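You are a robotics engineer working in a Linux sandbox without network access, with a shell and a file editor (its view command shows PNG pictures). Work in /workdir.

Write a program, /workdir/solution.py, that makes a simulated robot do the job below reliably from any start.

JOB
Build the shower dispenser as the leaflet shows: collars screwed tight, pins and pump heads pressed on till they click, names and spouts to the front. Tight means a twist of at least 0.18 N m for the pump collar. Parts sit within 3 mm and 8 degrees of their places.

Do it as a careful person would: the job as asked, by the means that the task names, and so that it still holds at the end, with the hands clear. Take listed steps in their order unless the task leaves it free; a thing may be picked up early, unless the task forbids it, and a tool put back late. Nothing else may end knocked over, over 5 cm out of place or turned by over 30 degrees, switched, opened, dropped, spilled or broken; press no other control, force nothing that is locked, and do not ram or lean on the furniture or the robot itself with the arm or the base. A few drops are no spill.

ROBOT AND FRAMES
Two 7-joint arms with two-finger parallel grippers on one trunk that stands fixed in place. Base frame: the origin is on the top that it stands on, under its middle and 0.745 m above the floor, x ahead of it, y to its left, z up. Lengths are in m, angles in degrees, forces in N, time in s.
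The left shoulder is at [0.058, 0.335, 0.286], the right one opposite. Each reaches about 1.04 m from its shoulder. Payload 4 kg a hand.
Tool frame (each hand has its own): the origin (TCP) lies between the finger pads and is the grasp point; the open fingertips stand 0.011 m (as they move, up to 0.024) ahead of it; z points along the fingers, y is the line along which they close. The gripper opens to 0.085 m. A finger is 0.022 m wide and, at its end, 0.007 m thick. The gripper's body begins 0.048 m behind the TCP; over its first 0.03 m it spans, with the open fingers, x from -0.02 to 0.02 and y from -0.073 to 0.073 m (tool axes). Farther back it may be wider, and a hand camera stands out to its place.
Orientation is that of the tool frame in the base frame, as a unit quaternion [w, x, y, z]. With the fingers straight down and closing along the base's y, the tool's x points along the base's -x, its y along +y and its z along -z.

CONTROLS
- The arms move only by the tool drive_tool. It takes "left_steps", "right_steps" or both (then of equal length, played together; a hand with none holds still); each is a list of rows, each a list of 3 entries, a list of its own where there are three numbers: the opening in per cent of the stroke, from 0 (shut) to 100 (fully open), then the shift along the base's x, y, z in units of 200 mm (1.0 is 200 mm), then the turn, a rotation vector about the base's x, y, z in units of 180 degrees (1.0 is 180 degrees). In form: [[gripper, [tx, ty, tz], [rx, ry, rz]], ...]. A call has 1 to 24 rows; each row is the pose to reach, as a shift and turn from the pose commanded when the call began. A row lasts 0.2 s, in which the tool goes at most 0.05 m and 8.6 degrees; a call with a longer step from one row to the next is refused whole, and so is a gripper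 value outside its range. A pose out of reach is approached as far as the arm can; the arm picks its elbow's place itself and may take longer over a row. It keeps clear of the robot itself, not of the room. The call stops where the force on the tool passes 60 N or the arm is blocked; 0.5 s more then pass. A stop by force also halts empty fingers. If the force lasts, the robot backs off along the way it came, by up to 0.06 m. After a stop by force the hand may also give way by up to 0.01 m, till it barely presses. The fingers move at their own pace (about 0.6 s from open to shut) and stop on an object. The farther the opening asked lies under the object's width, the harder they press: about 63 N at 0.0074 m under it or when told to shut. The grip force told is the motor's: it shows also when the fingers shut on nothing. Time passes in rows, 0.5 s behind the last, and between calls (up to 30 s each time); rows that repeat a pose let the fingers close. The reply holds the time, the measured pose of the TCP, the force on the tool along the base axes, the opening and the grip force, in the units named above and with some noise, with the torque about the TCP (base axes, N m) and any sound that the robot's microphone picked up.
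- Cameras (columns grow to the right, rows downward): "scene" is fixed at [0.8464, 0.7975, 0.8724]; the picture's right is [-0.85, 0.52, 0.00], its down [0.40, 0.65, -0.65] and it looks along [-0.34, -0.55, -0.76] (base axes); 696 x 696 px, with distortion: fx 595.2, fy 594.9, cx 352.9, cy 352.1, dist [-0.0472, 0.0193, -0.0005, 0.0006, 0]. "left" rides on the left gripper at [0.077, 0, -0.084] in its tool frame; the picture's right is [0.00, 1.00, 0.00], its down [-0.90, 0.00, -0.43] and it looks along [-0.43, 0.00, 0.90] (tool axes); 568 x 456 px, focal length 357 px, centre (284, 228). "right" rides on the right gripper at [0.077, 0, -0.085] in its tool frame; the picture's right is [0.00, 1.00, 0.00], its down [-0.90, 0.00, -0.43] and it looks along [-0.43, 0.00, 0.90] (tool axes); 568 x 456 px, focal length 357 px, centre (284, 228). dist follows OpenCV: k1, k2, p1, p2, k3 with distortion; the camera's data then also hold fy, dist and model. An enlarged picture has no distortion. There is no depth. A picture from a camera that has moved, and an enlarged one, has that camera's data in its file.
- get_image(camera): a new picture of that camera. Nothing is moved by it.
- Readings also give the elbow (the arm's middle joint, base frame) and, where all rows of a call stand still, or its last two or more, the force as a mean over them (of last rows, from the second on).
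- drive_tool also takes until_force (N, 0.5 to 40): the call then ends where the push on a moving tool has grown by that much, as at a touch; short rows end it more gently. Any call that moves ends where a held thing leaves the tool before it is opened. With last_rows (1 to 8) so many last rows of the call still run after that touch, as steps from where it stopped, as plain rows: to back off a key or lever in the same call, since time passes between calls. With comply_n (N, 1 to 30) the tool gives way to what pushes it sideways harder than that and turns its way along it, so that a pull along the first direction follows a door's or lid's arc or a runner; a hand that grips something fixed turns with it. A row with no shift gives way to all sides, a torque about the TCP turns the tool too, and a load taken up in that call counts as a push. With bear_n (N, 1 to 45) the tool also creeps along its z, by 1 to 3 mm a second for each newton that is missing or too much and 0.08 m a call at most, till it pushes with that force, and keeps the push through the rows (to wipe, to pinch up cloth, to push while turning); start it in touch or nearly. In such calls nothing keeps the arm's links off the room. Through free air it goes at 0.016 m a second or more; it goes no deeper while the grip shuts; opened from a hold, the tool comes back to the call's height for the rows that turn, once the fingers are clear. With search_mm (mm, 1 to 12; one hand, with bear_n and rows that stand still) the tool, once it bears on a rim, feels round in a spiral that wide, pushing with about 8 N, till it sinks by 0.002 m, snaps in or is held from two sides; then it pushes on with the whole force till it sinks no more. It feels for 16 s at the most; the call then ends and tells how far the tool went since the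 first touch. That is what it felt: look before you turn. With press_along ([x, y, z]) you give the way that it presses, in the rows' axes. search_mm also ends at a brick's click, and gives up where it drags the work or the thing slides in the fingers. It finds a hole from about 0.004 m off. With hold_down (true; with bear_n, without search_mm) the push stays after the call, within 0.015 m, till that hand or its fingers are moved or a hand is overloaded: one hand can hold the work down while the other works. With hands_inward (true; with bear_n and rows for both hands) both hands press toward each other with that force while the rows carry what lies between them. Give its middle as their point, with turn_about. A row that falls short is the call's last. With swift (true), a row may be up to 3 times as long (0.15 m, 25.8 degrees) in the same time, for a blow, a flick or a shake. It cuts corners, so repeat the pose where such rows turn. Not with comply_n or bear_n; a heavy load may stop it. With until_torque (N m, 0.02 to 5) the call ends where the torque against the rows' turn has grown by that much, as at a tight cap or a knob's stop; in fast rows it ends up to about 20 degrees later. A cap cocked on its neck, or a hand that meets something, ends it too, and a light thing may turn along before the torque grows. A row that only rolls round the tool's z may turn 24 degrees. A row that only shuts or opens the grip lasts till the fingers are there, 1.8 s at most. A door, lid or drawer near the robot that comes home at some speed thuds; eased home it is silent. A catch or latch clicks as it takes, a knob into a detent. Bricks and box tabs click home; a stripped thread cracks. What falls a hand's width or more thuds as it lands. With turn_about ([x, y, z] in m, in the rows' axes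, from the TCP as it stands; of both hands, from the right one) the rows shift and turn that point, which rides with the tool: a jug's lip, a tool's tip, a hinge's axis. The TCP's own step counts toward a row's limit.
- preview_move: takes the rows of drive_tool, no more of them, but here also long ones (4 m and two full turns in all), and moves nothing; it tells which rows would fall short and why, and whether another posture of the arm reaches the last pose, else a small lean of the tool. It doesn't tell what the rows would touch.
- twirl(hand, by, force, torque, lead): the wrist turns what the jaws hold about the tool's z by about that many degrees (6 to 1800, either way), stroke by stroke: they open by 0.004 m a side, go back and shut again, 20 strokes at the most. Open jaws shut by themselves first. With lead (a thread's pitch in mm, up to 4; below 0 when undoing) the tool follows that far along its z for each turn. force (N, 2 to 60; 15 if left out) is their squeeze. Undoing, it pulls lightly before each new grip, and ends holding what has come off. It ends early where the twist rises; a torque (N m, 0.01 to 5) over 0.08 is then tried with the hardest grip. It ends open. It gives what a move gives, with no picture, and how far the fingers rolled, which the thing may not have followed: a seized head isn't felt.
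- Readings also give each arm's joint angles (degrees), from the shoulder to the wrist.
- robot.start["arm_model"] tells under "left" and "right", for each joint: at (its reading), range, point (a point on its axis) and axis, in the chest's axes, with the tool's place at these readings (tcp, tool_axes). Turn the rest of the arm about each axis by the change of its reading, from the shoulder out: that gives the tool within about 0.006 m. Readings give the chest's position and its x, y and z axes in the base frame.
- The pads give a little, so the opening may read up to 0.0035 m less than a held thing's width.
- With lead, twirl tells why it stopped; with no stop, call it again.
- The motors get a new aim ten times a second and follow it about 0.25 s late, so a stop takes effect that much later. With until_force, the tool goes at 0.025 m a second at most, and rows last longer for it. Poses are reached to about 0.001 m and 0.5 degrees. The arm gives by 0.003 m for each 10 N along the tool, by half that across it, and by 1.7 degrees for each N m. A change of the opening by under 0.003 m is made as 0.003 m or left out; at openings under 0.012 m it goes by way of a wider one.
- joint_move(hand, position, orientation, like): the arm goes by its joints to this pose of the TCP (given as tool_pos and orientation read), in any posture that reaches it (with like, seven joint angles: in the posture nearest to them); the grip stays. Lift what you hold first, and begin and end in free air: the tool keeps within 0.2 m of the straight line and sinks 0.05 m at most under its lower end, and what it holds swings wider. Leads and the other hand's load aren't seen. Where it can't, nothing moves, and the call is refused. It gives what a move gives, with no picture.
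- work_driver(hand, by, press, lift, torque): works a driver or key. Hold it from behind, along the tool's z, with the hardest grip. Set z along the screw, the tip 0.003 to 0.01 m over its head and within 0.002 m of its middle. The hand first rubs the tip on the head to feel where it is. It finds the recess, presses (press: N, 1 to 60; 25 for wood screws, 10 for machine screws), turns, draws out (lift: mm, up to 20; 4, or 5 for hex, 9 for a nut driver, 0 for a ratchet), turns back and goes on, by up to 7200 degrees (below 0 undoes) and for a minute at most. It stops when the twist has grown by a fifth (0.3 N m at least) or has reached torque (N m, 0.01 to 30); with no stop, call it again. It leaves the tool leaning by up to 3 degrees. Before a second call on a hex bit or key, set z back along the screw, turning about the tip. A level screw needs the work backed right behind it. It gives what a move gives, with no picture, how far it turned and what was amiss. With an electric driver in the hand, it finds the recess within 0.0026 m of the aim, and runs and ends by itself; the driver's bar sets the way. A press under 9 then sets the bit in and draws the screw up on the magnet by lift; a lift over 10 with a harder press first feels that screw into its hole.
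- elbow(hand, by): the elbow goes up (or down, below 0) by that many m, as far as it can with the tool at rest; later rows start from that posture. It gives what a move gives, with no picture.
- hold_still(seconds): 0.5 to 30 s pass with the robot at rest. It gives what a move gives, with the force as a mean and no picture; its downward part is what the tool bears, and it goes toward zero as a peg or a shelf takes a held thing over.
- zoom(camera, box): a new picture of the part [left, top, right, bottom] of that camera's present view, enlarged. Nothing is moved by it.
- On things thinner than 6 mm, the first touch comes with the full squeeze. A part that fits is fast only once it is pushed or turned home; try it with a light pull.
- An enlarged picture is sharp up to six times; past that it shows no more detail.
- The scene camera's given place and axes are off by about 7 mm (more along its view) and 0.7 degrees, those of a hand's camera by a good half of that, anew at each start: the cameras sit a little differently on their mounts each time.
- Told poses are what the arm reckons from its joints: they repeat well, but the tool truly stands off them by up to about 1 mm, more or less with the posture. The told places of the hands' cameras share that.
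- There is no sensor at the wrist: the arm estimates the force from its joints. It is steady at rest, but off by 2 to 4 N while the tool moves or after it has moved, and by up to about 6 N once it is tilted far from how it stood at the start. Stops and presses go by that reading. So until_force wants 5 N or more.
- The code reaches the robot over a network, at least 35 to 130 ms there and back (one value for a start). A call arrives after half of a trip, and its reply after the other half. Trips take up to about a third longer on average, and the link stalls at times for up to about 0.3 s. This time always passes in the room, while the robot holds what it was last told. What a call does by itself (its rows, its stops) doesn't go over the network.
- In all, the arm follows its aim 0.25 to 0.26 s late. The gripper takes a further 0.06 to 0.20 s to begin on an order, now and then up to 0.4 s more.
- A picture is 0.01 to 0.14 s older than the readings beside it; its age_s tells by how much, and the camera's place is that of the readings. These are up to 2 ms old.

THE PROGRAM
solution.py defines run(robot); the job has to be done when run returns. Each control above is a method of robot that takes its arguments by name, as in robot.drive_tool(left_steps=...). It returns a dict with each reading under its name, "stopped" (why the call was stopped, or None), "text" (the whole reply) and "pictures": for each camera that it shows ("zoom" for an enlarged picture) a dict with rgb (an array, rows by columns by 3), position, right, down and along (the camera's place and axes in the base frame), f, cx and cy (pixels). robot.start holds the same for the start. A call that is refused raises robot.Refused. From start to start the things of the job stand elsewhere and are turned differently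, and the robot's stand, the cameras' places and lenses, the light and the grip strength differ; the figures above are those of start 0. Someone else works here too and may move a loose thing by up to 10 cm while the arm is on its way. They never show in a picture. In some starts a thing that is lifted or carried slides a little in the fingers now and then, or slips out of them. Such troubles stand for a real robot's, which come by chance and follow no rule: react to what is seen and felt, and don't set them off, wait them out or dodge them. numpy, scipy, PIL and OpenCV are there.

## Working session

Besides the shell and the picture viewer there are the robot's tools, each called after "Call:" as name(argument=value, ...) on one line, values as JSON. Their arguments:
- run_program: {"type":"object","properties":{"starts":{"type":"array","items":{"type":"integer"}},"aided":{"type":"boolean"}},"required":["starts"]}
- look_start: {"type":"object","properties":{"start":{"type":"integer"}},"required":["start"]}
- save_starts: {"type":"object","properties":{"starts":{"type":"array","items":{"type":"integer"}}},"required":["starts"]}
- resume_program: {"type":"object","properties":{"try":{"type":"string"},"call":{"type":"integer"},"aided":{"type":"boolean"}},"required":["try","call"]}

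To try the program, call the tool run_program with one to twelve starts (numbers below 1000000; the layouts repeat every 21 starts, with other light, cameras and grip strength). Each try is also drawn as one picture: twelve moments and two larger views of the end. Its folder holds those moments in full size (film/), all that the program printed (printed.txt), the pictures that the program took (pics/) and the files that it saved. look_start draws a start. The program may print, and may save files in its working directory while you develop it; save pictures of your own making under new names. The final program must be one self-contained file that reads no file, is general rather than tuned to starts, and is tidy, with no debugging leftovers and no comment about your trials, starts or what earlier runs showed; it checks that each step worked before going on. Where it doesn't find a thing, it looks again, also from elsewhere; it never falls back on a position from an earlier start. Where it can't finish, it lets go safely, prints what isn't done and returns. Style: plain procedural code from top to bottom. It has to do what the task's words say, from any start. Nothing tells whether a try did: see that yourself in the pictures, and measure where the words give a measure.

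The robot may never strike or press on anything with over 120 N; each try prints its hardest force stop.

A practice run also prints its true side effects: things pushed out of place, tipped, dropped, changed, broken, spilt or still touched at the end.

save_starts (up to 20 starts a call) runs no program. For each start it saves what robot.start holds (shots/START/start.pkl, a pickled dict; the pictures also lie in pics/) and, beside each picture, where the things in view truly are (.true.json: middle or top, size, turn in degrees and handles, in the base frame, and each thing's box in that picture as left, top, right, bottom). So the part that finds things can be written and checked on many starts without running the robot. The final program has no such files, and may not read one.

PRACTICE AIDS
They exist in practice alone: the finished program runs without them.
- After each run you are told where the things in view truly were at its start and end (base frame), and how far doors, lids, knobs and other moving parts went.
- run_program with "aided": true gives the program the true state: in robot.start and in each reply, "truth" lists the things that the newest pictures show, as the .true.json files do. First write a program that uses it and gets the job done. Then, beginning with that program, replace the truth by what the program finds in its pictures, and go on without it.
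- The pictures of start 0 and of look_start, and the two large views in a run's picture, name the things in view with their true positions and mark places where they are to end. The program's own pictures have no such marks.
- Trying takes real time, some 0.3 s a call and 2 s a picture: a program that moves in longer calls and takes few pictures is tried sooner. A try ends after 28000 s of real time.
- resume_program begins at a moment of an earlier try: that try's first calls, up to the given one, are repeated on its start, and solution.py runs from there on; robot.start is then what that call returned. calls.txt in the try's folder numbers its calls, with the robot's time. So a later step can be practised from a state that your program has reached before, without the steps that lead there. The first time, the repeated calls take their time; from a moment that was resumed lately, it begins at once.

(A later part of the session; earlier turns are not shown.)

```bash
cd /workdir; cat dev/p6_look.py
```

```text
# ---------------------------------------------------------------- looking

LENSES = {}
CASTS = {}
MAT_COLOUR = np.array([-0.085, 0, -0.085])
CERTAIN, SURE, DOUBTFUL, LIKELY = 0.8, 0.72, 0.62, 0.55


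def lens(name):
    """A camera's whole view as the camera stands now, without a new picture."""
    return dict(LENSES[name], told=tool(name) @ MOUNT) if name in HANDS else LENSES[name]


def white_balance(view):
    """Note a camera's colour cast by how it has shown the bare mat so far."""
    casts = CASTS.setdefault(view['name'], [])
    if len(view['mat']) > 250:
        colour = np.median(np.log(sample(view['rgb'], view['mat']) + 6.0), 0)
        casts.append(np.clip(colour - colour[1] - MAT_COLOUR, -0.12, 0.12))
    if casts:
        view['cast'] = np.median(casts, 0)


def snap(name, points=None):
    """A new picture without distortion: the part of the view round the points, or all of it."""
    if not STATE['steady']:
        command('hold_still', seconds=0.5)
    whole = lens(name)
    size = np.array(whole['rgb'].shape[1::-1], float)
    middle, half = size / 2, size / 2
    if points is not None:
        pixels = np.clip(project(whole, points), 0, size)
        half = size / 2 * np.clip((np.ptp(pixels, axis=0) / size).max() + 0.04, 1 / 6, 1)
        middle = np.clip((pixels.min(0) + pixels.max(0)) / 2, half, size - half)
    window = np.r_[middle - half, middle + half].round().astype(int).tolist()
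    view = as_view(command('zoom', camera=name, box=window)['pictures']['zoom'], name)
    if name in HANDS:
        view['tool'] = frame(tool(name)[:3, 3], view['told'][:3, :3] @ MOUNT[:3, :3].T)
        view.update(told=view['tool'] @ MOUNT, blockers=[(fingers(width(name)), view['tool'])])
    else:
        view['blockers'] = arm_solids('left') + arm_solids('right') + robot_feet()
    if 'mat' in FIXED:
        h, w = view['rgb'].shape[:2]
        pixels = lattice(range(6, w, 12), range(6, h, 12))
        ground = on_level(view, pixels, MAT_TOP + 1)
        bare = depth_in(MAT['solids'][0], apply(inverse(FIXED['mat'][1]), ground) - [0, 0, 3]) > 0
        view['mat'] = pixels[bare & ~covered(view, ground, standing())]
        white_balance(view)
    return view


def around(body, T, margin=6):
    """The corners of a box round a shape."""
    return apply(T, corners(body, margin))


def correct_eye(view, seen, true):
    """Set a camera's mount right by a thing that it saw at one pose and that truly has another."""
    EYES[view['name']] = inverse(view['told']) @ true @ inverse(seen) @ camera(view)


def calibrate(hand):
    """Find how a hand's camera sits, from where it sees the finger pads at three openings."""
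    pairs = []
    for opening in (30, 58, STROKE):
        set_opening(hand, opening)
        shown = pads(width(hand))
        view = snap(hand, around(shown, tool(hand), 5))
        pairs.append((dict(view, blockers=[]), pads(width(hand))))
    T = view['tool']
    shifts = lattice(np.arange(-12, 13), np.arange(-12, 13), np.arange(-12, 13, 2)) @ camera(view)[:3, :3].T
    scores = sum(scan(shot, shown, T, shifts, 0.8) for shot, shown in pairs[1:])
    trials = [fit(pairs, shift(*shifts[k]) @ T, (8, 8, 8, 0.5, 0.5, 0.5), (1.5, 1.2, 1, 0.6, 0.4), prior=T) for k in np.argsort(-scores)[:8]]
    seen, share, _ = fit(pairs, max(trials, key=lambda t: t[1])[0], (8, 8, 8, 1, 1, 1), (1, 0.7, 0.5, 0.4, 0.3, 0.3, 0.3), prior=T)
    correct_eye(view, seen, T)
    return share > 0.55


def viewpoints(hand, point, distance, leans=(20, 0, 35)):
    """Tool poses from which the hand's camera looks at a point, the easiest to reach first."""
    world, found = obstacles(hand), []
    for lean, yaw in itertools.product(leans, range(0, 360, 30)):
        T = shift(*point) @ turn('z', yaw) @ DOWN @ turn('y', lean) @ inverse(MOUNT @ shift(0, 0, distance))
        q, cost = postures(hand, T)
        if len(q) and clearance(np.vstack([placed(hand_cloud(STROKE)[::3], [T]), arm_cloud(hand, q[0])]), world) > 15:
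            if not covered(dict(name=hand, told=T @ MOUNT, blockers=[]), np.array([point]) + [0, 0, 30], [FIXED['leaflet']])[0]:
                found.append((cost[0] + np.abs(q[0] - joints(hand)).max() / 100 + leans.index(lean) * 0.7, T))
    return [T for _, T in sorted(found, key=lambda f: f[0])]


def look_from(point, distance, skip=0, leans=(20, 0, 35)):
    """Bring a hand's camera over a point, passing over the easiest views if told to. Gives the hand, or None."""
    for hand in sorted(HANDS, key=lambda h: abs(np.linalg.norm(ARMS[h]['shoulder'][:2] - point[:2]) - 450) - 150 * (h == STATE['busy'])):
        poses = viewpoints(hand, point, distance, leans)
        for T in (poses[skip:] + poses[:skip])[:3]:
            if use(hand) and travel(hand, T):
                return hand
    return None


def use(hand):
    """Make a hand the working one, and park the other."""
    STATE['busy'] = hand
    return park(HANDS[hand == 'left'])


def levelled(T):
    return shift(T[0, 3], T[1, 3], MAT_TOP) @ turn('z', heading(T[:, 0]))


def set_base(T):
    WORK[:] = T
    FIXED['base'] = BASE['solids'] + STOPS, T


WORK = np.eye(4)


def find_workplace():
    """Find the mat, the dispenser's base and the leaflet, and set the scene camera right by the base."""
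    view = snap('scene')
    score, mat = search(view, MAT, 'mat', shift(0, 0, MAT_TOP), about_z(range(0, 180, 3)), np.array([400.0, 0]), 550)
    if score < 0.5:
        return False
    mat = fit([(view, MAT)], mat, (30, 30, 0, 0, 0, 5), (15, 10, 6, 4, 3))[0]
    near = snap('scene', around(MAT, mat, 0) * [0.6, 0.6, 1] + apply(mat, MAT['core']) * [0.4, 0.4, 0])
    tries = []
    for way in (mat, mat @ shift(*MAT['core']) @ turn('z', 180) @ shift(*-MAT['core'])):
        T = search(near, BASE, 'paper', shift(0, 0, MAT_TOP), about_z(heading(way[:, 0]) + np.arange(-12, 13, 4)), apply(way, BASE['core']), 60)[1]
        if T is not None:
            T = fit([(near, BASE)], T, (9, 9, 0, 0, 0, 3), (4, 3, 2, 2, 1.5, 1))[0]
            tries.append((agreement(near, BASE, 'paper', T)[0], way, T))
    score, mat, seen = max(tries, key=lambda t: t[0], default=(0, None, None))
    if score < LIKELY:
        return False
    close = snap('scene', around(BASE, seen))
    seen = fit([(close, BASE)], align(close, BASE, seen, 1.2, (-1, 0, 1)), (9, 9, 20, 1, 1, 2), (2, 2, 1.5, 1.2, 1, 0.7, 0.5, 0.5))[0]
    set_base(seen)
    FIXED['mat'] = MAT['solids'], mat
    if not find_leaflet(view):
        return False
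    for attempt in range(3):
        hand = look_from(apply(WORK, BASE['core']), 300, 3 * attempt)
        if hand:
            above = snap(hand, around(BASE, WORK, 25))
            T = search(above, BASE, 'paper', shift(0, 0, MAT_TOP), about_z(heading(WORK[:, 0]) + np.arange(-4, 5, 2)), apply(WORK, BASE['core']), 45)[1]
            if T is not None:
                T = align(above, BASE, align(above, BASE, T, 2, (-2, -1, 0, 1, 2)), 0.8, (-0.5, 0, 0.5))
                T = fit([(above, BASE)], T, (9, 9, 2, 0.1, 0.1, 3), (2, 1.5, 1.2, 1, 0.7, 0.5, 0.4))[0]
                if agreement(above, BASE, 'paper', T)[0] > LIKELY:
                    break
    else:
        return False
    set_base(levelled(T))
    correct_eye(close, seen, WORK)
    mat = shift(*(WORK @ inverse(seen) @ mat)[:2, 3], MAT_TOP) @ turn('z', heading(WORK[:, 0]))
    FIXED['mat'] = MAT['solids'], fit([(view, MAT)], mat, (20, 20, 0, 0, 0, 3), (12, 8, 5, 3, 2))[0]
    return find_leaflet(view)


def find_leaflet(view):
    FIXED.pop('leaflet', None)
    score, T = search(view, LEAFLET, 'paper', LEANING, about_z(heading(WORK[:, 0]) + np.arange(-24, 25, 2)), apply(WORK, [-200, 0, 0]), 140)
    if score < 0.5:
        return False
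    FIXED['leaflet'] = [box(-14, 3, -214, 214, -5, 302)], fit([(view, LEAFLET)], T, (20, 20, 0, 0, 0, 5), (10, 7, 5, 4, 3))[0]
    return True


def headings(part, way, step=7.5):
    """The turns about the vertical under which a part that lies in this way looks different."""
    if abs(way['pose'][2, 2]) < 0.99:
        return np.arange(0, 360, step)
    return np.arange(0, 360 / part['turns'], step) if part['turns'] else [0]


def colour_of(part, way):
    return 'wood' if way['by_holder'] else part['colour']


def refine(view, part, way, T, others):
    """Fit a part that lies in the given way to a view, from near its pose. Gives how well it agrees, and the pose."""
    body, pairs = way['body'], [(view, way['body'])]
    if way is part['anyhow']:
        rough = [(silhouette(view, part['colour']), body)]
        for reach in np.geomspace(part['size'] / 14, 1.2, 4):
            T = fit(rough, T, (5, 5, 6, 6, 6, 6), (reach, reach), others)[0]
        T = fit(pairs, T, (5, 5, 6, 6, 6, 6), (1.2, 0.9, 0.6, 0.4), others)[0]
    else:
        yaws = np.arange(-4, 5) * np.clip(200 / part['size'], 1, 2) if len(headings(part, way)) > 1 else (0,)
        lean = 4 if part['turns'] == 0 and abs(T[2, 2]) < 0.9 else 0.2
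        T = fit(pairs, align(view, body, T, max(part['size'] / 220, 0.5), yaws, others), (5, 5, 0.4, lean, lean, 8), (1.6, 1.2, 0.9, 0.6, 0.4), others)[0]
    score, shown = agreement(view, body, colour_of(part, way), T, others)
    if way['by_holder']:
        score *= 1 - 0.5 * sample(likeness(view, 'wood'), project(view, apply(T, lattice((-3, 3), (-3, 3), [5])))).mean()
    return score * ramp(shown, 0.15, 0.62), T


def recognise(part, view, spot, radius):
    """How a part lies that a view shows within radius of a spot: how well it agrees, the way of lying, and the pose."""
    others, best, pixel = standing(part), (0.0, None, None), project(view, spot)
    cloud, step = part_cloud(part), 2.5 if part['turns'] == 2 else 7.5
    for way, level in itertools.product(part['rests'], (MAT_TOP, 0.0)):
        pose = raised(way['pose'], level)
        centre = on_level(view, pixel, apply(pose, part['core'])[2]) + (apply(pose, way['body']['core']) - apply(pose, part['core']))
        if level in [support(centre + d) for d in radius * lattice(SIDES, SIDES, [0])]:
            score, T = search(view, way['body'], colour_of(part, way), pose, about_z(headings(part, way, step)), centre, radius, others, 120)
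            if score > 0.35:
                score, T = refine(view, part, way, T, others)
                score -= 0.04 * (way is not part['rests'][0]) + 0.2 * (level > support(apply(T, part['core'])))
                if score > best[0] and clearance(placed(cloud, [T]), others) > -4:
                    best = score, way, T
    return best


def leanings(part):
    """Turns that bring all the sides of a part to the top that look different."""
    turns = 4 if part['kind'] == 'plate' else part['turns']
    return [turn('y', tilt) @ turn('z', roll) for tilt in range(0, 181, 15)
            for roll in np.linspace(0, 360 / max(turns, 1), int(24 * np.sin(np.radians(tilt)) / turns) + 1 if turns else 1, endpoint=False)]


def refine_anyhow(view, part, T, others):
    """Like refine, for a part that may lie at any slant; it has to rest on something and not be about to topple."""
    score, T = refine(view, part, part['anyhow'], T, others)
    eye, world, cloud = camera(view)[:3, 3], others + [TABLE], part_cloud(part, 3 + part['size'] / 60)[:, :3]
    floating = distances(apply(T, cloud), world).min()
    T = shift(*unit(T[:3, 3] - eye) * np.clip(floating, -10, 10)) @ T
    points = apply(T, cloud)
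    apart = distances(points, world)
    feet = points[apart < apart.min() + 4, :2] - apply(T, part['core'])[:2]
    overhang = -(feet @ unit(lattice(range(-2, 3), range(-2, 3))).T).max(0).min()
    if part['colour'] == 'white':
        inner = apply(T, 0.7 * part['body']['P'][::5] + 0.3 * part['core'])
        score *= ramp(sample(likeness(view, 'white'), project(view, inner)).mean(), 0.2, 0.6)
    return score - 0.07 - 0.2 * ramp(abs(floating), 5, 20) - 0.2 * ramp(overhang, 3, 12), T


def recognise_anyhow(part, view, spot):
    """Like recognise, for a part that lies aslant on an edge or on other things."""
    others, leans = standing(part), np.array(leanings(part))
    starts = [search(view, part['body'], part['colour'], shift(*spot - part['core']), yaw @ leans, spot, 0.25 * part['size'], others, 45)[1]
              for yaw in about_z(range(0, 360, 15))]
    found = [(0.0, None)]
    for _ in range(3):
        found = sorted(found + [refine_anyhow(view, part, T, others) for T in starts if T is not None], key=lambda f: -f[0])
        if not 0.42 < found[0][0] < 0.87:
            break
        leaders = [T for k, (_, T) in enumerate(found) if T is not None and all(gap(T, U)[1] > 5 for _, U in found[:k] if U is not None)][:3]
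        starts = [T @ shift(*part['core']) @ turn(axis, 10 * side) @ shift(*-part['core']) for T in leaders for axis in 'xyz' for side in SIDES]
    return found[0][0], None if found[0][1] is None else part['anyhow'], found[0][1]


def read_label(part, view, T):
    """Of the four poses in which a name plate fills the same room as at T, the one that has its label where the view shows it."""
    eye, options = camera(view)[:3, 3], []
    before = WORK if part['pose'] is None else part['pose']
    for flip in (np.eye(4), turn('z', 180), turn('x', 180), turn('y', 180)):
        U = T @ shift(0, 0, 15) @ flip @ shift(0, 0, -15)
        facing = unit(apply(inverse(U), eye) - [0, 0, 15])[0]
        points = lattice([2.9 * np.sign(facing)], range(-15, 16, 2), LABEL_ROWS + [30 - z for z in LABEL_ROWS])
        pixels = project(view, apply(U, points))
        shown = in_picture(view, pixels) & ~covered(view, apply(U, points), standing(part) + [part['holder']] * bool(part['holder']))
        wrong = np.abs(1 - sample(likeness(view, part['colour']), pixels) - (facing > 0) * (points[:, 2] > 15))
        options.append((ramp(abs(facing), 0.15, 0.35) * np.mean(wrong * shown) + gap(U, before)[1] / 2000, U))
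    return min(options, key=lambda option: option[0])[1]


def put_down(part, way, T, view=None):
    """Note that a part lies at T."""
    if way and way['holder'] and (not part['holder'] or way['holder'][0]['edges'] or gap(part['holder'][1], T)[0] < 15):
        part['holder'] = way['holder'], T
    if part['turns'] == 0 and abs(T[2, 2]) < 0.98:
        level = unit(np.cross([0, 0, 1], T[:3, 2]))
        T = frame(T[:3, 3], np.column_stack([np.cross(level, T[:3, 2]), level, T[:3, 2]]))
    part.update(pose=read_label(part, view, T) if view and part['kind'] == 'plate' else T, rest=way)


def where(part):
    return apply(part['pose'], part['core'])


def candidates(part, way, view, spots):
    """The likeliest poses round the spots for a part that lies in a way, each with a rough score; its known twins are left out."""
    others, turns = standing(part), about_z(headings(part, way))
    twins = [project(view, where(p)) for p in PARTS if p['pose'] is not None and (p['kind'], p['colour']) == (part['kind'], part['colour'])]
    hits = [search(view, way['body'], colour_of(part, way), raised(way['pose'], c[2]), turns, c, TILE / 2, others) for c in spots]
    return [(score, T) for score, T in sorted(hits, key=lambda hit: -hit[0])[:5] if score > 0.42
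            and all(np.linalg.norm(on_level(view, twin, apply(T, part['core'])[2]) - apply(T, part['core'])) > 8 for twin in twins)]


def landfall(part, view, point):
    """Where a part that is seen at a point comes to rest, going along the line of sight."""
    ray, world = unit(point - camera(view)[:3, 3]), standing(part) + [TABLE]
    need = min(part['body']['hi'] - part['body']['lo']) / 2 + 2
    steps = (point + t * ray for t in range(-30, 200, 3))
    return next((p for p in steps if clearance(np.array([[*p, need]]), world) < 0), point)


def seek(part, view, spots, least=SURE, anyhow=False):
    """Search a view for a part round the spots, and make sure of it in an enlarged picture. With anyhow, it may lie at any slant."""
    best, tried, hints = (least, None), [], []
    spots = spots[in_picture(view, project(view, spots), -view['f'] * 80 / camera(view)[2, 3])]
    for way in part['rests']:
        for score, T in candidates(part, way, view, spots) if best[0] < CERTAIN else ():
            core = apply(T, part['core'])
            hints += [(score, core)] * (not way['by_holder'])
            new = best[0] < CERTAIN and all(np.linalg.norm(core - c) > 0.2 * part['size'] for c in tried)
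            if new and refine(view, part, way, T, standing(part))[0] > 0.4:
                tried.append(core)
                close = snap(view['name'], around(way['body'], T, 20))
                best = max(best, recognise(part, close, core, min(0.4 * part['size'], 30)) + (close,), key=lambda b: b[0])
    tried = []
    for _, core in sorted(hints, key=lambda hint: -hint[0]) if anyhow else ():
        core = landfall(part, view, core)
        if best[0] < CERTAIN and len(tried) < 3 and all(np.linalg.norm(core - c) > 0.25 * part['size'] for c in tried):
            tried.append(core)
            close = snap(view['name'], core + (0.4 * part['size'] + 12) * lattice(SIDES, SIDES, SIDES))
            best = max(best, recognise_anyhow(part, close, core) + (close,), key=lambda b: b[0])
    if best[1] is not None:
        put_down(part, *best[1:])
    return best[1] is not None


TILE = 110.0


def tiles(centre, count):
    """Spots on the mat or the table, count of them to each side of a centre."""
    steps = range(-count, count + 1)
    return np.array([[*spot[:2], support(spot)] for spot in centre + TILE * lattice(steps, steps, [0])])


def over_dispenser():
    return apply(WORK, lattice((-20, 90), (-110, 0, 110), [95]))


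def regions(anyhow):
    """Spots that cover the mat, and spots that cover the table round it; with anyhow also the top of the dispenser."""
    spots = tiles(WORK[:3, 3], 7)
    outside = -depth_in(MAT['solids'][0], apply(inverse(FIXED['mat'][1]), spots))
    return [spots[outside < 70]] + [over_dispenser()] * anyhow + [spots[(outside >= 70) & (outside < 290)]]


def survey(parts, anyhow=False):
    """Look for the parts with the scene camera, the big ones first."""
    if park('left') and park('right'):
        view = snap('scene', apply(WORK, lattice((-250, 220), (-560, 420), [0])))
        for spots in regions(anyhow):
            for part in sorted(parts, key=lambda p: -np.prod(p['body']['hi'] - p['body']['lo']) * (1 + 9 * (p['kind'] == 'bottle'))):
                if part['pose'] is None:
                    seek(part, view, spots, SURE, anyhow)
```

```bash
cd /workdir; cat dev/p3_fit.py dev/p3b_search.py
```

```text
# ---------------------------------------------------------------- fitting shapes to pictures

EYES = {}


def as_view(picture, name):
    u, _, vt = np.linalg.svd(np.column_stack([picture['right'], picture['down'], picture['along']]))
    rgb = np.asarray(picture['rgb'])
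    return dict(name=name, told=frame(np.array(picture['position']) * 1000, u @ vt), f=picture['f'],
                centre=np.array([picture['cx'], picture['cy']]) - 0.5, rgb=rgb,
                soft=cv2.GaussianBlur(np.sqrt(rgb.astype(np.float32) + 12) * 20, (0, 0), 0.8), blockers=[], like={}, mat=np.zeros((0, 2)), cast=0)


def camera(view):
    return view['told'] @ EYES.get(view['name'], np.eye(4))


def project(view, points):
    c = apply(inverse(camera(view)), points)
    return c[..., :2] / np.maximum(c[..., 2:], 1e-3) * view['f'] + view['centre']


def on_level(view, pixels, z):
    """Where the rays through these pixels meet the level z."""
    C = camera(view)
    flat = (np.asarray(pixels, float) - view['centre']) / view['f']
    rays = np.concatenate([flat, np.ones_like(flat[..., :1])], -1) @ C[:3, :3].T
    return C[:3, 3] + rays * (z - C[2, 3]) / np.minimum(rays[..., 2:], -1e-3)


def in_picture(view, pixels, border=2):
    h, w = view['rgb'].shape[:2]
    return (pixels[..., 0] > border) & (pixels[..., 0] < w - 1 - border) & (pixels[..., 1] > border) & (pixels[..., 1] < h - 1 - border)


def sample(image, pixels):
    flat = pixels.reshape(-1, 2).astype(np.float32)
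    flat = np.vstack([flat, np.zeros((-len(flat) % 1000, 2), np.float32)]).reshape(-1, 1000, 2)
    values = cv2.remap(image, flat, None, cv2.INTER_LINEAR, borderMode=cv2.BORDER_REPLICATE)
    return values.reshape((-1,) + image.shape[2:])[:pixels[..., 0].size].reshape(pixels.shape[:-1] + image.shape[2:])


def covered(view, points, others=(), margin=0.25):
    """Which points the fingers or the other shapes hide in this view."""
    eye, out = camera(view)[:3, 3], np.zeros(len(points), bool)
    for solids, T in list(view['blockers']) + list(others):
        back = inverse(T)
        origin, local = apply(back, eye), apply(back, points)
        near = hidden([bounds(solids)], origin, local, min(margin, 0))
        if near.any():
            out[near] |= hidden(solids, origin, local[near], margin)
    return out


def seen_edges(body, eye, every=1):
    """The edge samples that a shape turns to the eye: points, tangents, outward ways and outline flags, in its own frame."""
    P, tangent, n1, n2, radius, side = (body[k][::every] for k in ('P', 'T', 'n1', 'n2', 'radius', 'side'))
    toward = unit(eye - P)
    across = unit(np.cross(tangent, toward))
    face1, face2 = (n1 * toward).sum(1) > 0, (n2 * toward).sum(1) > 0
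    outline = (face1 != face2) | (side != 0)
    across *= np.where(side != 0, side, np.sign((across * (n1 + n2)).sum(1)) + 0.0)[:, None]
    ok = (outline | (face1 & face2 & (radius < 0.9))) & (np.abs((tangent * toward).sum(1)) < 0.97)
    points = P + radius[:, None] * np.where(outline[:, None], across, unit(n1 + n2))
    ok[ok] = ~hidden(body['solids'], eye, points[ok])
    return points[ok], tangent[ok], across[ok], (outline & body['own'][::every])[ok], np.flatnonzero(ok)


def edge_points(view, body, T, others=()):
    """The visible edge samples of a shape at pose T: points, pixels, outward picture normals and outline flags."""
    local, tangent, across, outline, index = seen_edges(body, apply(inverse(T), camera(view)[:3, 3]))
    X = apply(T, local)
    pixels = project(view, X)
    ok = in_picture(view, pixels, 3)
    ok[ok] = ~covered(view, X[ok], others)
    X, pixels = X[ok], pixels[ok]
    along = project(view, X + 0.1 * tangent[ok] @ T[:3, :3].T) - pixels
    normal = unit(np.column_stack([-along[:, 1], along[:, 0]]))
    outward = ((project(view, X + 0.1 * across[ok] @ T[:3, :3].T) - pixels) * normal).sum(1)
    return X, pixels, normal * np.where(outward < 0, -1, 1)[:, None], outline[ok], index[ok]


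def find_edges(view, pixels, normal, reach):
    """Offset along each normal of the likeliest edge within reach pixels, and its strength."""
    steps = np.arange(-int(reach) - 3, int(reach) + 4)
    along = np.column_stack([-normal[:, 1], normal[:, 0]])
    line = pixels[:, None] + steps[:, None] * normal[:, None]
    profile = sum(sample(view['soft'], line + k * along[:, None]) for k in (-1.5, 0, 1.5)) / 3
    slope = np.linalg.norm(profile[:, 2:] - profile[:, :-2], axis=2) / 2
    left, middle, right = slope[:, :-2], slope[:, 1:-1], slope[:, 2:]
    offset = steps[2:-2] + 0.5 * (left - right) / np.minimum(left - 2 * middle + right, -1e-6)
    worth = np.where((middle > left) & (middle >= right), middle ** 0.7 * np.exp(-np.minimum((offset / reach) ** 2, 20)), 0)
    best, rows = worth.argmax(1), np.arange(len(pixels))
    found = worth[rows, best] > 0
    return np.where(found, offset[rows, best], 0), np.where(found, middle[rows, best], 0)


def edge_rows(view, body, T, reach, others=()):
    """For each visible edge sample: its point, the way that it would move, how far (mm), and a weight."""
    X, pixels, normal, _, index = edge_points(view, body, T, others)
    if len(X) == 0:
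        return X, X, np.zeros(0), np.zeros(0), index
    C = camera(view)
    local = apply(inverse(C), X)
    scale = view['f'] / local[:, 2]
    reach = max(reach * np.median(scale), 1.2)
    offset, strength = find_edges(view, pixels, normal, reach)
    way = np.column_stack([normal, -(normal * local[:, :2]).sum(1) / local[:, 2]]) @ C[:3, :3].T
    weight = np.clip((strength - 1.5) / 6, 0, 1) / (1 + (offset / (0.4 * reach)) ** 2) ** 2
    return X, way, offset / scale, weight, index


def fit(pairs, T, spread=(5, 5, 5, 5, 5, 5), reaches=(3, 2, 1.2, 0.7, 0.4, 0.3), others=(), axes=None, prior=None):
    """Move shapes together till their edges lie on the edges in the views that they are paired with.

    spread tells how far it may be from prior along and about the given axes (mm, degrees).
    Gives the pose, the share of its visible edges that were found, and their number.
    """
    prior = T if prior is None else prior
    basis = np.kron(np.eye(2), np.eye(3) if axes is None else axes[:3, :3])
    sigma = np.maximum(np.r_[spread[:3], np.radians(spread[3:])], 1e-6)
    share, count = 0.0, 0
    for reach in reaches:
        X, way, error, weight, _ = (np.concatenate(c) for c in zip(*[edge_rows(v, body, T, reach, others) for v, body in pairs]))
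        count = len(X)
        if count < 8:
            return T, 0.0, count
        J = np.column_stack([way, np.cross(X - T[:3, 3], way)]) @ basis
        off = np.r_[T[:3, 3] - prior[:3, 3], rotvec(T[:3, :3] @ prior[:3, :3].T)] @ basis
        w = weight / (0.35 + 0.5 * reach) ** 2
        step = np.linalg.solve(J.T @ (J * w[:, None]) + np.diag(sigma ** -2), J.T @ (w * error) - off / sigma ** 2)
        T = nudge(T, basis @ step)
        share = float(np.mean(np.minimum(weight * 2.5, 1)))
    return T, share, count


def fair_shares(normal):
    """Weights under which the few edge samples that run one way count nearly as much as the many that run another."""
    return 1 / (((normal @ normal.T) ** 8).sum(1) + 0.1 * len(normal))


def scan(view, body, T, shifts, slack, others=()):
    """How well a shape's edges lie within slack mm of the view's edges, for each of many shifts from T."""
    X, _, normal, _, _ = edge_points(view, body, T, others)
    if len(X) < 10:
        return np.zeros(len(shifts))
    X, normal = X[::len(X) // 200 + 1], normal[::len(X) // 200 + 1]
    reach = round(max(slack * view['f'] / np.median(np.linalg.norm(X - camera(view)[:3, 3], axis=1)), 1))
    if reach not in view['like']:
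        view['like'][reach] = cv2.GaussianBlur(view['soft'], (0, 0), reach / 2)
    image, at = view['like'][reach], project(view, X + shifts[:, None])
    across, along = (np.linalg.norm(sample(image, at + reach * way) - sample(image, at - reach * way), axis=2)
                     for way in (normal, normal[:, ::-1] * [-1, 1]))
    lift = np.maximum(across - along - 2, 0)
    return np.average(lift / (lift + 12), 1, fair_shares(normal))


def align(view, body, T, step, yaws=(0,), others=()):
    """The best of the poses that lie up to six steps aside from T and are turned by one of yaws."""
    core, shifts = apply(T, body['core']), step * lattice(range(-6, 7), range(-6, 7), [0])
    turned = [shift(*core) @ turn('z', yaw) @ shift(*-core) @ T for yaw in yaws]
    scores = np.array([scan(view, body, U, shifts, step, others) for U in turned])
    row, column = np.unravel_index(scores.argmax(), scores.shape)
    return shift(*shifts[column]) @ turned[row]
# ---------------------------------------------------------------- searching pictures

def ramp(value, low, high):
    return np.clip((value - low) / (high - low), 0, 1)


def likeness(view, colour):
    """For each pixel, how much it looks like the colour, from 0 to 1."""
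    if colour not in view['like']:
        R, G, B = (np.log(cv2.GaussianBlur(view['rgb'].astype(np.float32), (0, 0), 0.7) + 6) - np.float32(view['cast'])).transpose(2, 0, 1)
        light, tint = (R + G + B) / 3, cv2.GaussianBlur(G - (R + B) / 2, (0, 0), 1)
        plain = 1 - ramp(np.maximum(np.abs(R - B - 0.1), 2 * np.abs(tint)), 0.35, 0.55)
        mat_light, mat_tint = np.median(light), 0.09
        if len(view['mat']) > 60:
            lights, tints = sample(light, view['mat']), sample(tint, view['mat'])
            mat_tint = np.clip(np.percentile(tints, 60), 0.03, 0.15)
            mat_light = np.percentile(lights[np.argsort(np.abs(tints - mat_tint))[:len(tints) // 3]], 65)
        grey = plain * ramp(mat_tint - tint, 0.03, 0.065)
        view['like'][colour] = dict(
            green=lambda: ramp(np.minimum(G - R, G - B), 0.14, 0.32),
            blue=lambda: ramp(np.minimum(B - R - 0.1, B - G + 0.05), 0.1, 0.3),
            orange=lambda: ramp(np.minimum(R - G, G - B), 0.18, 0.3),
            wood=lambda: ramp(np.minimum(R - G, (G - B) / 2), 0.08, 0.15),
            red=lambda: ramp(np.minimum(R + B - 2 * G, R - G - 0.1), 0.15, 0.4),
            black=lambda: np.maximum(plain * ramp(mat_light - light, 0.35, 0.7), grey * ramp(mat_light - light, -0.25, -0.05)),
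            white=lambda: np.maximum(ramp(mat_tint - tint, 0.03, 0.065) * ramp(light - mat_light, -0.2, 0.05), ramp(light - mat_light, 0.25, 0.45)),
            mat=lambda: plain * ramp(cv2.GaussianBlur(tint, (0, 0), 2) - np.median(tint), 0.02, 0.05),
            chrome=lambda: np.maximum(ramp(mat_tint - tint, 0.03, 0.065), ramp(light - mat_light, 0.25, 0.45)), paper=lambda: plain)[colour]().astype(np.float32)
    return view['like'][colour]


OUTLINED = ('green', 'blue', 'orange', 'wood', 'red', 'black', 'mat')


def silhouette(view, colour):
    """A view in which the outlines of things of the colour stand out over all other edges."""
    if colour in OUTLINED and 'outlined ' + colour not in view['like']:
        view['like']['outlined ' + colour] = np.dstack([0.15 * view['soft'], 80 * likeness(view, colour)])
    return dict(view, soft=view['like'].get('outlined ' + colour, view['soft']))


def evidence(view, colour, pixels):
    """Maps over a grid of pixels: for 16 outward ways of an outline, then for 8 ways of an inner edge."""
    spacing = np.linalg.norm(np.diff(pixels[len(pixels) // 2], axis=0), axis=1)[len(pixels) // 2]
    h, w = view['rgb'].shape[:2]
    lo = np.clip(pixels.reshape(-1, 2).min(0).astype(int) - 8, 0, [w - 2, h - 2])
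    hi = np.clip(pixels.reshape(-1, 2).max(0).astype(int) + 8, lo + 2, [w, h])
    crop = np.dstack([view['soft'][lo[1]:hi[1], lo[0]:hi[0]], likeness(view, colour)[lo[1]:hi[1], lo[0]:hi[0]]])
    flat = sample(cv2.GaussianBlur(crop, (0, 0), float(np.clip(0.4 * spacing, 0.1, 8))), pixels - lo)
    gx, gy = (cv2.Sobel(flat, cv2.CV_32F, 1 - k, k, scale=1 / 8) for k in (0, 1))
    xx, xy, yy = ((a[..., :3] * b[..., :3]).sum(2) for a, b in ((gx, gx), (gx, gy), (gy, gy)))
    maps = np.zeros((24,) + xx.shape, np.float32)
    for k in range(8):
        c, s = float(np.cos(k * np.pi / 8)), float(np.sin(k * np.pi / 8))
        power = np.maximum(c * c * xx + 2 * c * s * xy + s * s * yy, 0)
        edge = ramp(np.sqrt(power) - 1.3 * np.sqrt(np.maximum(xx + yy - power, 0)), 1, 9)
        maps[16 + k] = maps[k] = maps[8 + k] = edge
        if colour in OUTLINED:
            fall = -3.5 * (c * gx[..., 3] + s * gy[..., 3])
            maps[k], maps[8 + k] = (0.5 * edge + 0.5 * np.clip(sign * fall, 0, 1) for sign in (1, -1))
    maps = np.array([0.6 * cv2.blur(cv2.dilate(m, np.ones((3, 3))), (3, 3)) + 0.4 * m for m in maps])
    maps[:, ~in_picture(view, pixels)] = 0.15
    return maps


def about_z(yaws):
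    return [turn('z', yaw) for yaw in yaws]


def search(view, body, colour, pose, turns, centre, radius, others=(), fineness=55):
    """The best place within radius of centre for a shape that lies as in pose and takes one of the turns about its core: (score, pose)."""
    eye, middle = camera(view)[:3, 3], apply(pose, body['core'])
    size = float(np.linalg.norm(body['hi'] - body['lo']))
    step = max(size / fineness, 1.0, radius / 40)
    n = int((radius * 1.2 + 1.3 * np.linalg.norm(body['P'] - body['core'], axis=1).max()) / step) + 3
    x, y = np.meshgrid(centre[0] + step * np.arange(-n, n + 1), centre[1] + step * np.arange(-n, n + 1))
    places = np.stack([x, y, np.full(x.shape, middle[2])], -1)
    pixels = project(view, places)
    aside, spread = np.maximum(np.abs(x - centre[0]), np.abs(y - centre[1])), max(int(0.08 * size / step), 4)
    like = (sample(likeness(view, colour), pixels) > 0.6) & in_picture(view, pixels) & (aside <= radius + spread * step)
    if like.any():
        like[like] = ~covered(view, places[like] + [0, 0, 3], others, -2)
    free = (cv2.dilate(like.astype(np.uint8), np.ones((2 * spread + 1,) * 2)) > 0) & (aside <= radius)
    for solids, T in others if free.any() else ():
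        local = apply(inverse(T), places[free])
        if depth_in(bounds(solids), local).max(initial=0) > 0:
            free[free] = ~filled(solids, local)
    if not free.any():
        return 0.0, None
    maps = evidence(view, colour, pixels)
    offsets = ((places[free, :2] - centre[:2]) / step).astype(np.float32)
    best = 0.0, None
    for turned in turns:
        T = shift(centre[0], centre[1], middle[2]) @ turned @ shift(*-middle) @ pose
        local, tangent, across, outline, _ = seen_edges(body, apply(inverse(T), eye), len(body['P']) // 260 + 1)
        X = apply(T, np.stack([local, local + 0.1 * tangent, local + 0.1 * across]))
        stretch = (eye[2] - middle[2]) / np.maximum(eye[2] - X[..., 2:], 1)
        at, ahead, beside = eye[:2] + stretch * (X[..., :2] - eye[:2])
        normal = (ahead - at)[:, ::-1] * [-1, 1]
        normal *= np.sign(((beside - at) * normal).sum(1))[:, None]
        way = np.round(np.arctan2(normal[:, 1], normal[:, 0]) * 8 / np.pi).astype(np.int32) % 16
        cells = ((at - centre[:2]) / step + n + 0.5).astype(np.float32)[:, :, None] + stretch[0].astype(np.float32)[:, :, None] * offsets.T
        cells = np.clip(cells, 0, 2 * n).astype(np.int32)
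        index = (np.where(outline, way, 16 + way % 8)[:, None] * (2 * n + 1) + cells[:, 1]) * (2 * n + 1) + cells[:, 0]
        weight = np.where(outline, 1.0, 0.6).astype(np.float32)
        score = weight @ maps.take(index) / max(weight.sum(), 1)
        if score.max() > best[0]:
            best = float(score.max()), shift(*offsets[score.argmax()] * step, 0) @ T
    return best


def agreement(view, body, colour, T, others=()):
    """How well a shape at T agrees with a view, from 0 to 1, and what share of its edges the view shows."""
    X, pixels, normal, outline, _ = edge_points(view, body, T, others)
    eye = camera(view)[:3, 3]
    shown = len(X) / max(len(seen_edges(body, apply(inverse(T), eye))[0]), 1)
    if len(X) < 10:
        return 0.0, shown
    scale = view['f'] / np.median(np.linalg.norm(X - eye, axis=1))
    along = normal[:, ::-1] * [-1, 1]

    def slope(at, way):
        return np.linalg.norm(sum(sample(view['soft'], at + way + k * along) - sample(view['soft'], at - way + k * along) for k in (-1, 1)), axis=1) / 4

    slack = max(0.4 * scale, 0.7)
    spots = [pixels + k * slack * normal for k in (-1, -0.5, 0, 0.5, 1)]
    edge = ramp(np.max([slope(at, normal) - 1.3 * slope(at, along) for at in spots], 0), 1, 5)
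    score = np.average(edge, weights=np.where(outline, 1, 0.5) * fair_shares(normal))
    if colour in OUTLINED and outline.mean() > 0.2:
        inside, outside = (sample(likeness(view, colour), pixels[outline] + k * max(1.2 * scale, 1.8) * normal[outline]).mean() for k in SIDES)
        score *= ramp(inside, 0.05, 0.45) * (1 - 0.4 * ramp(outside - inside, -0.2, 0))
    return float(score), shown
```

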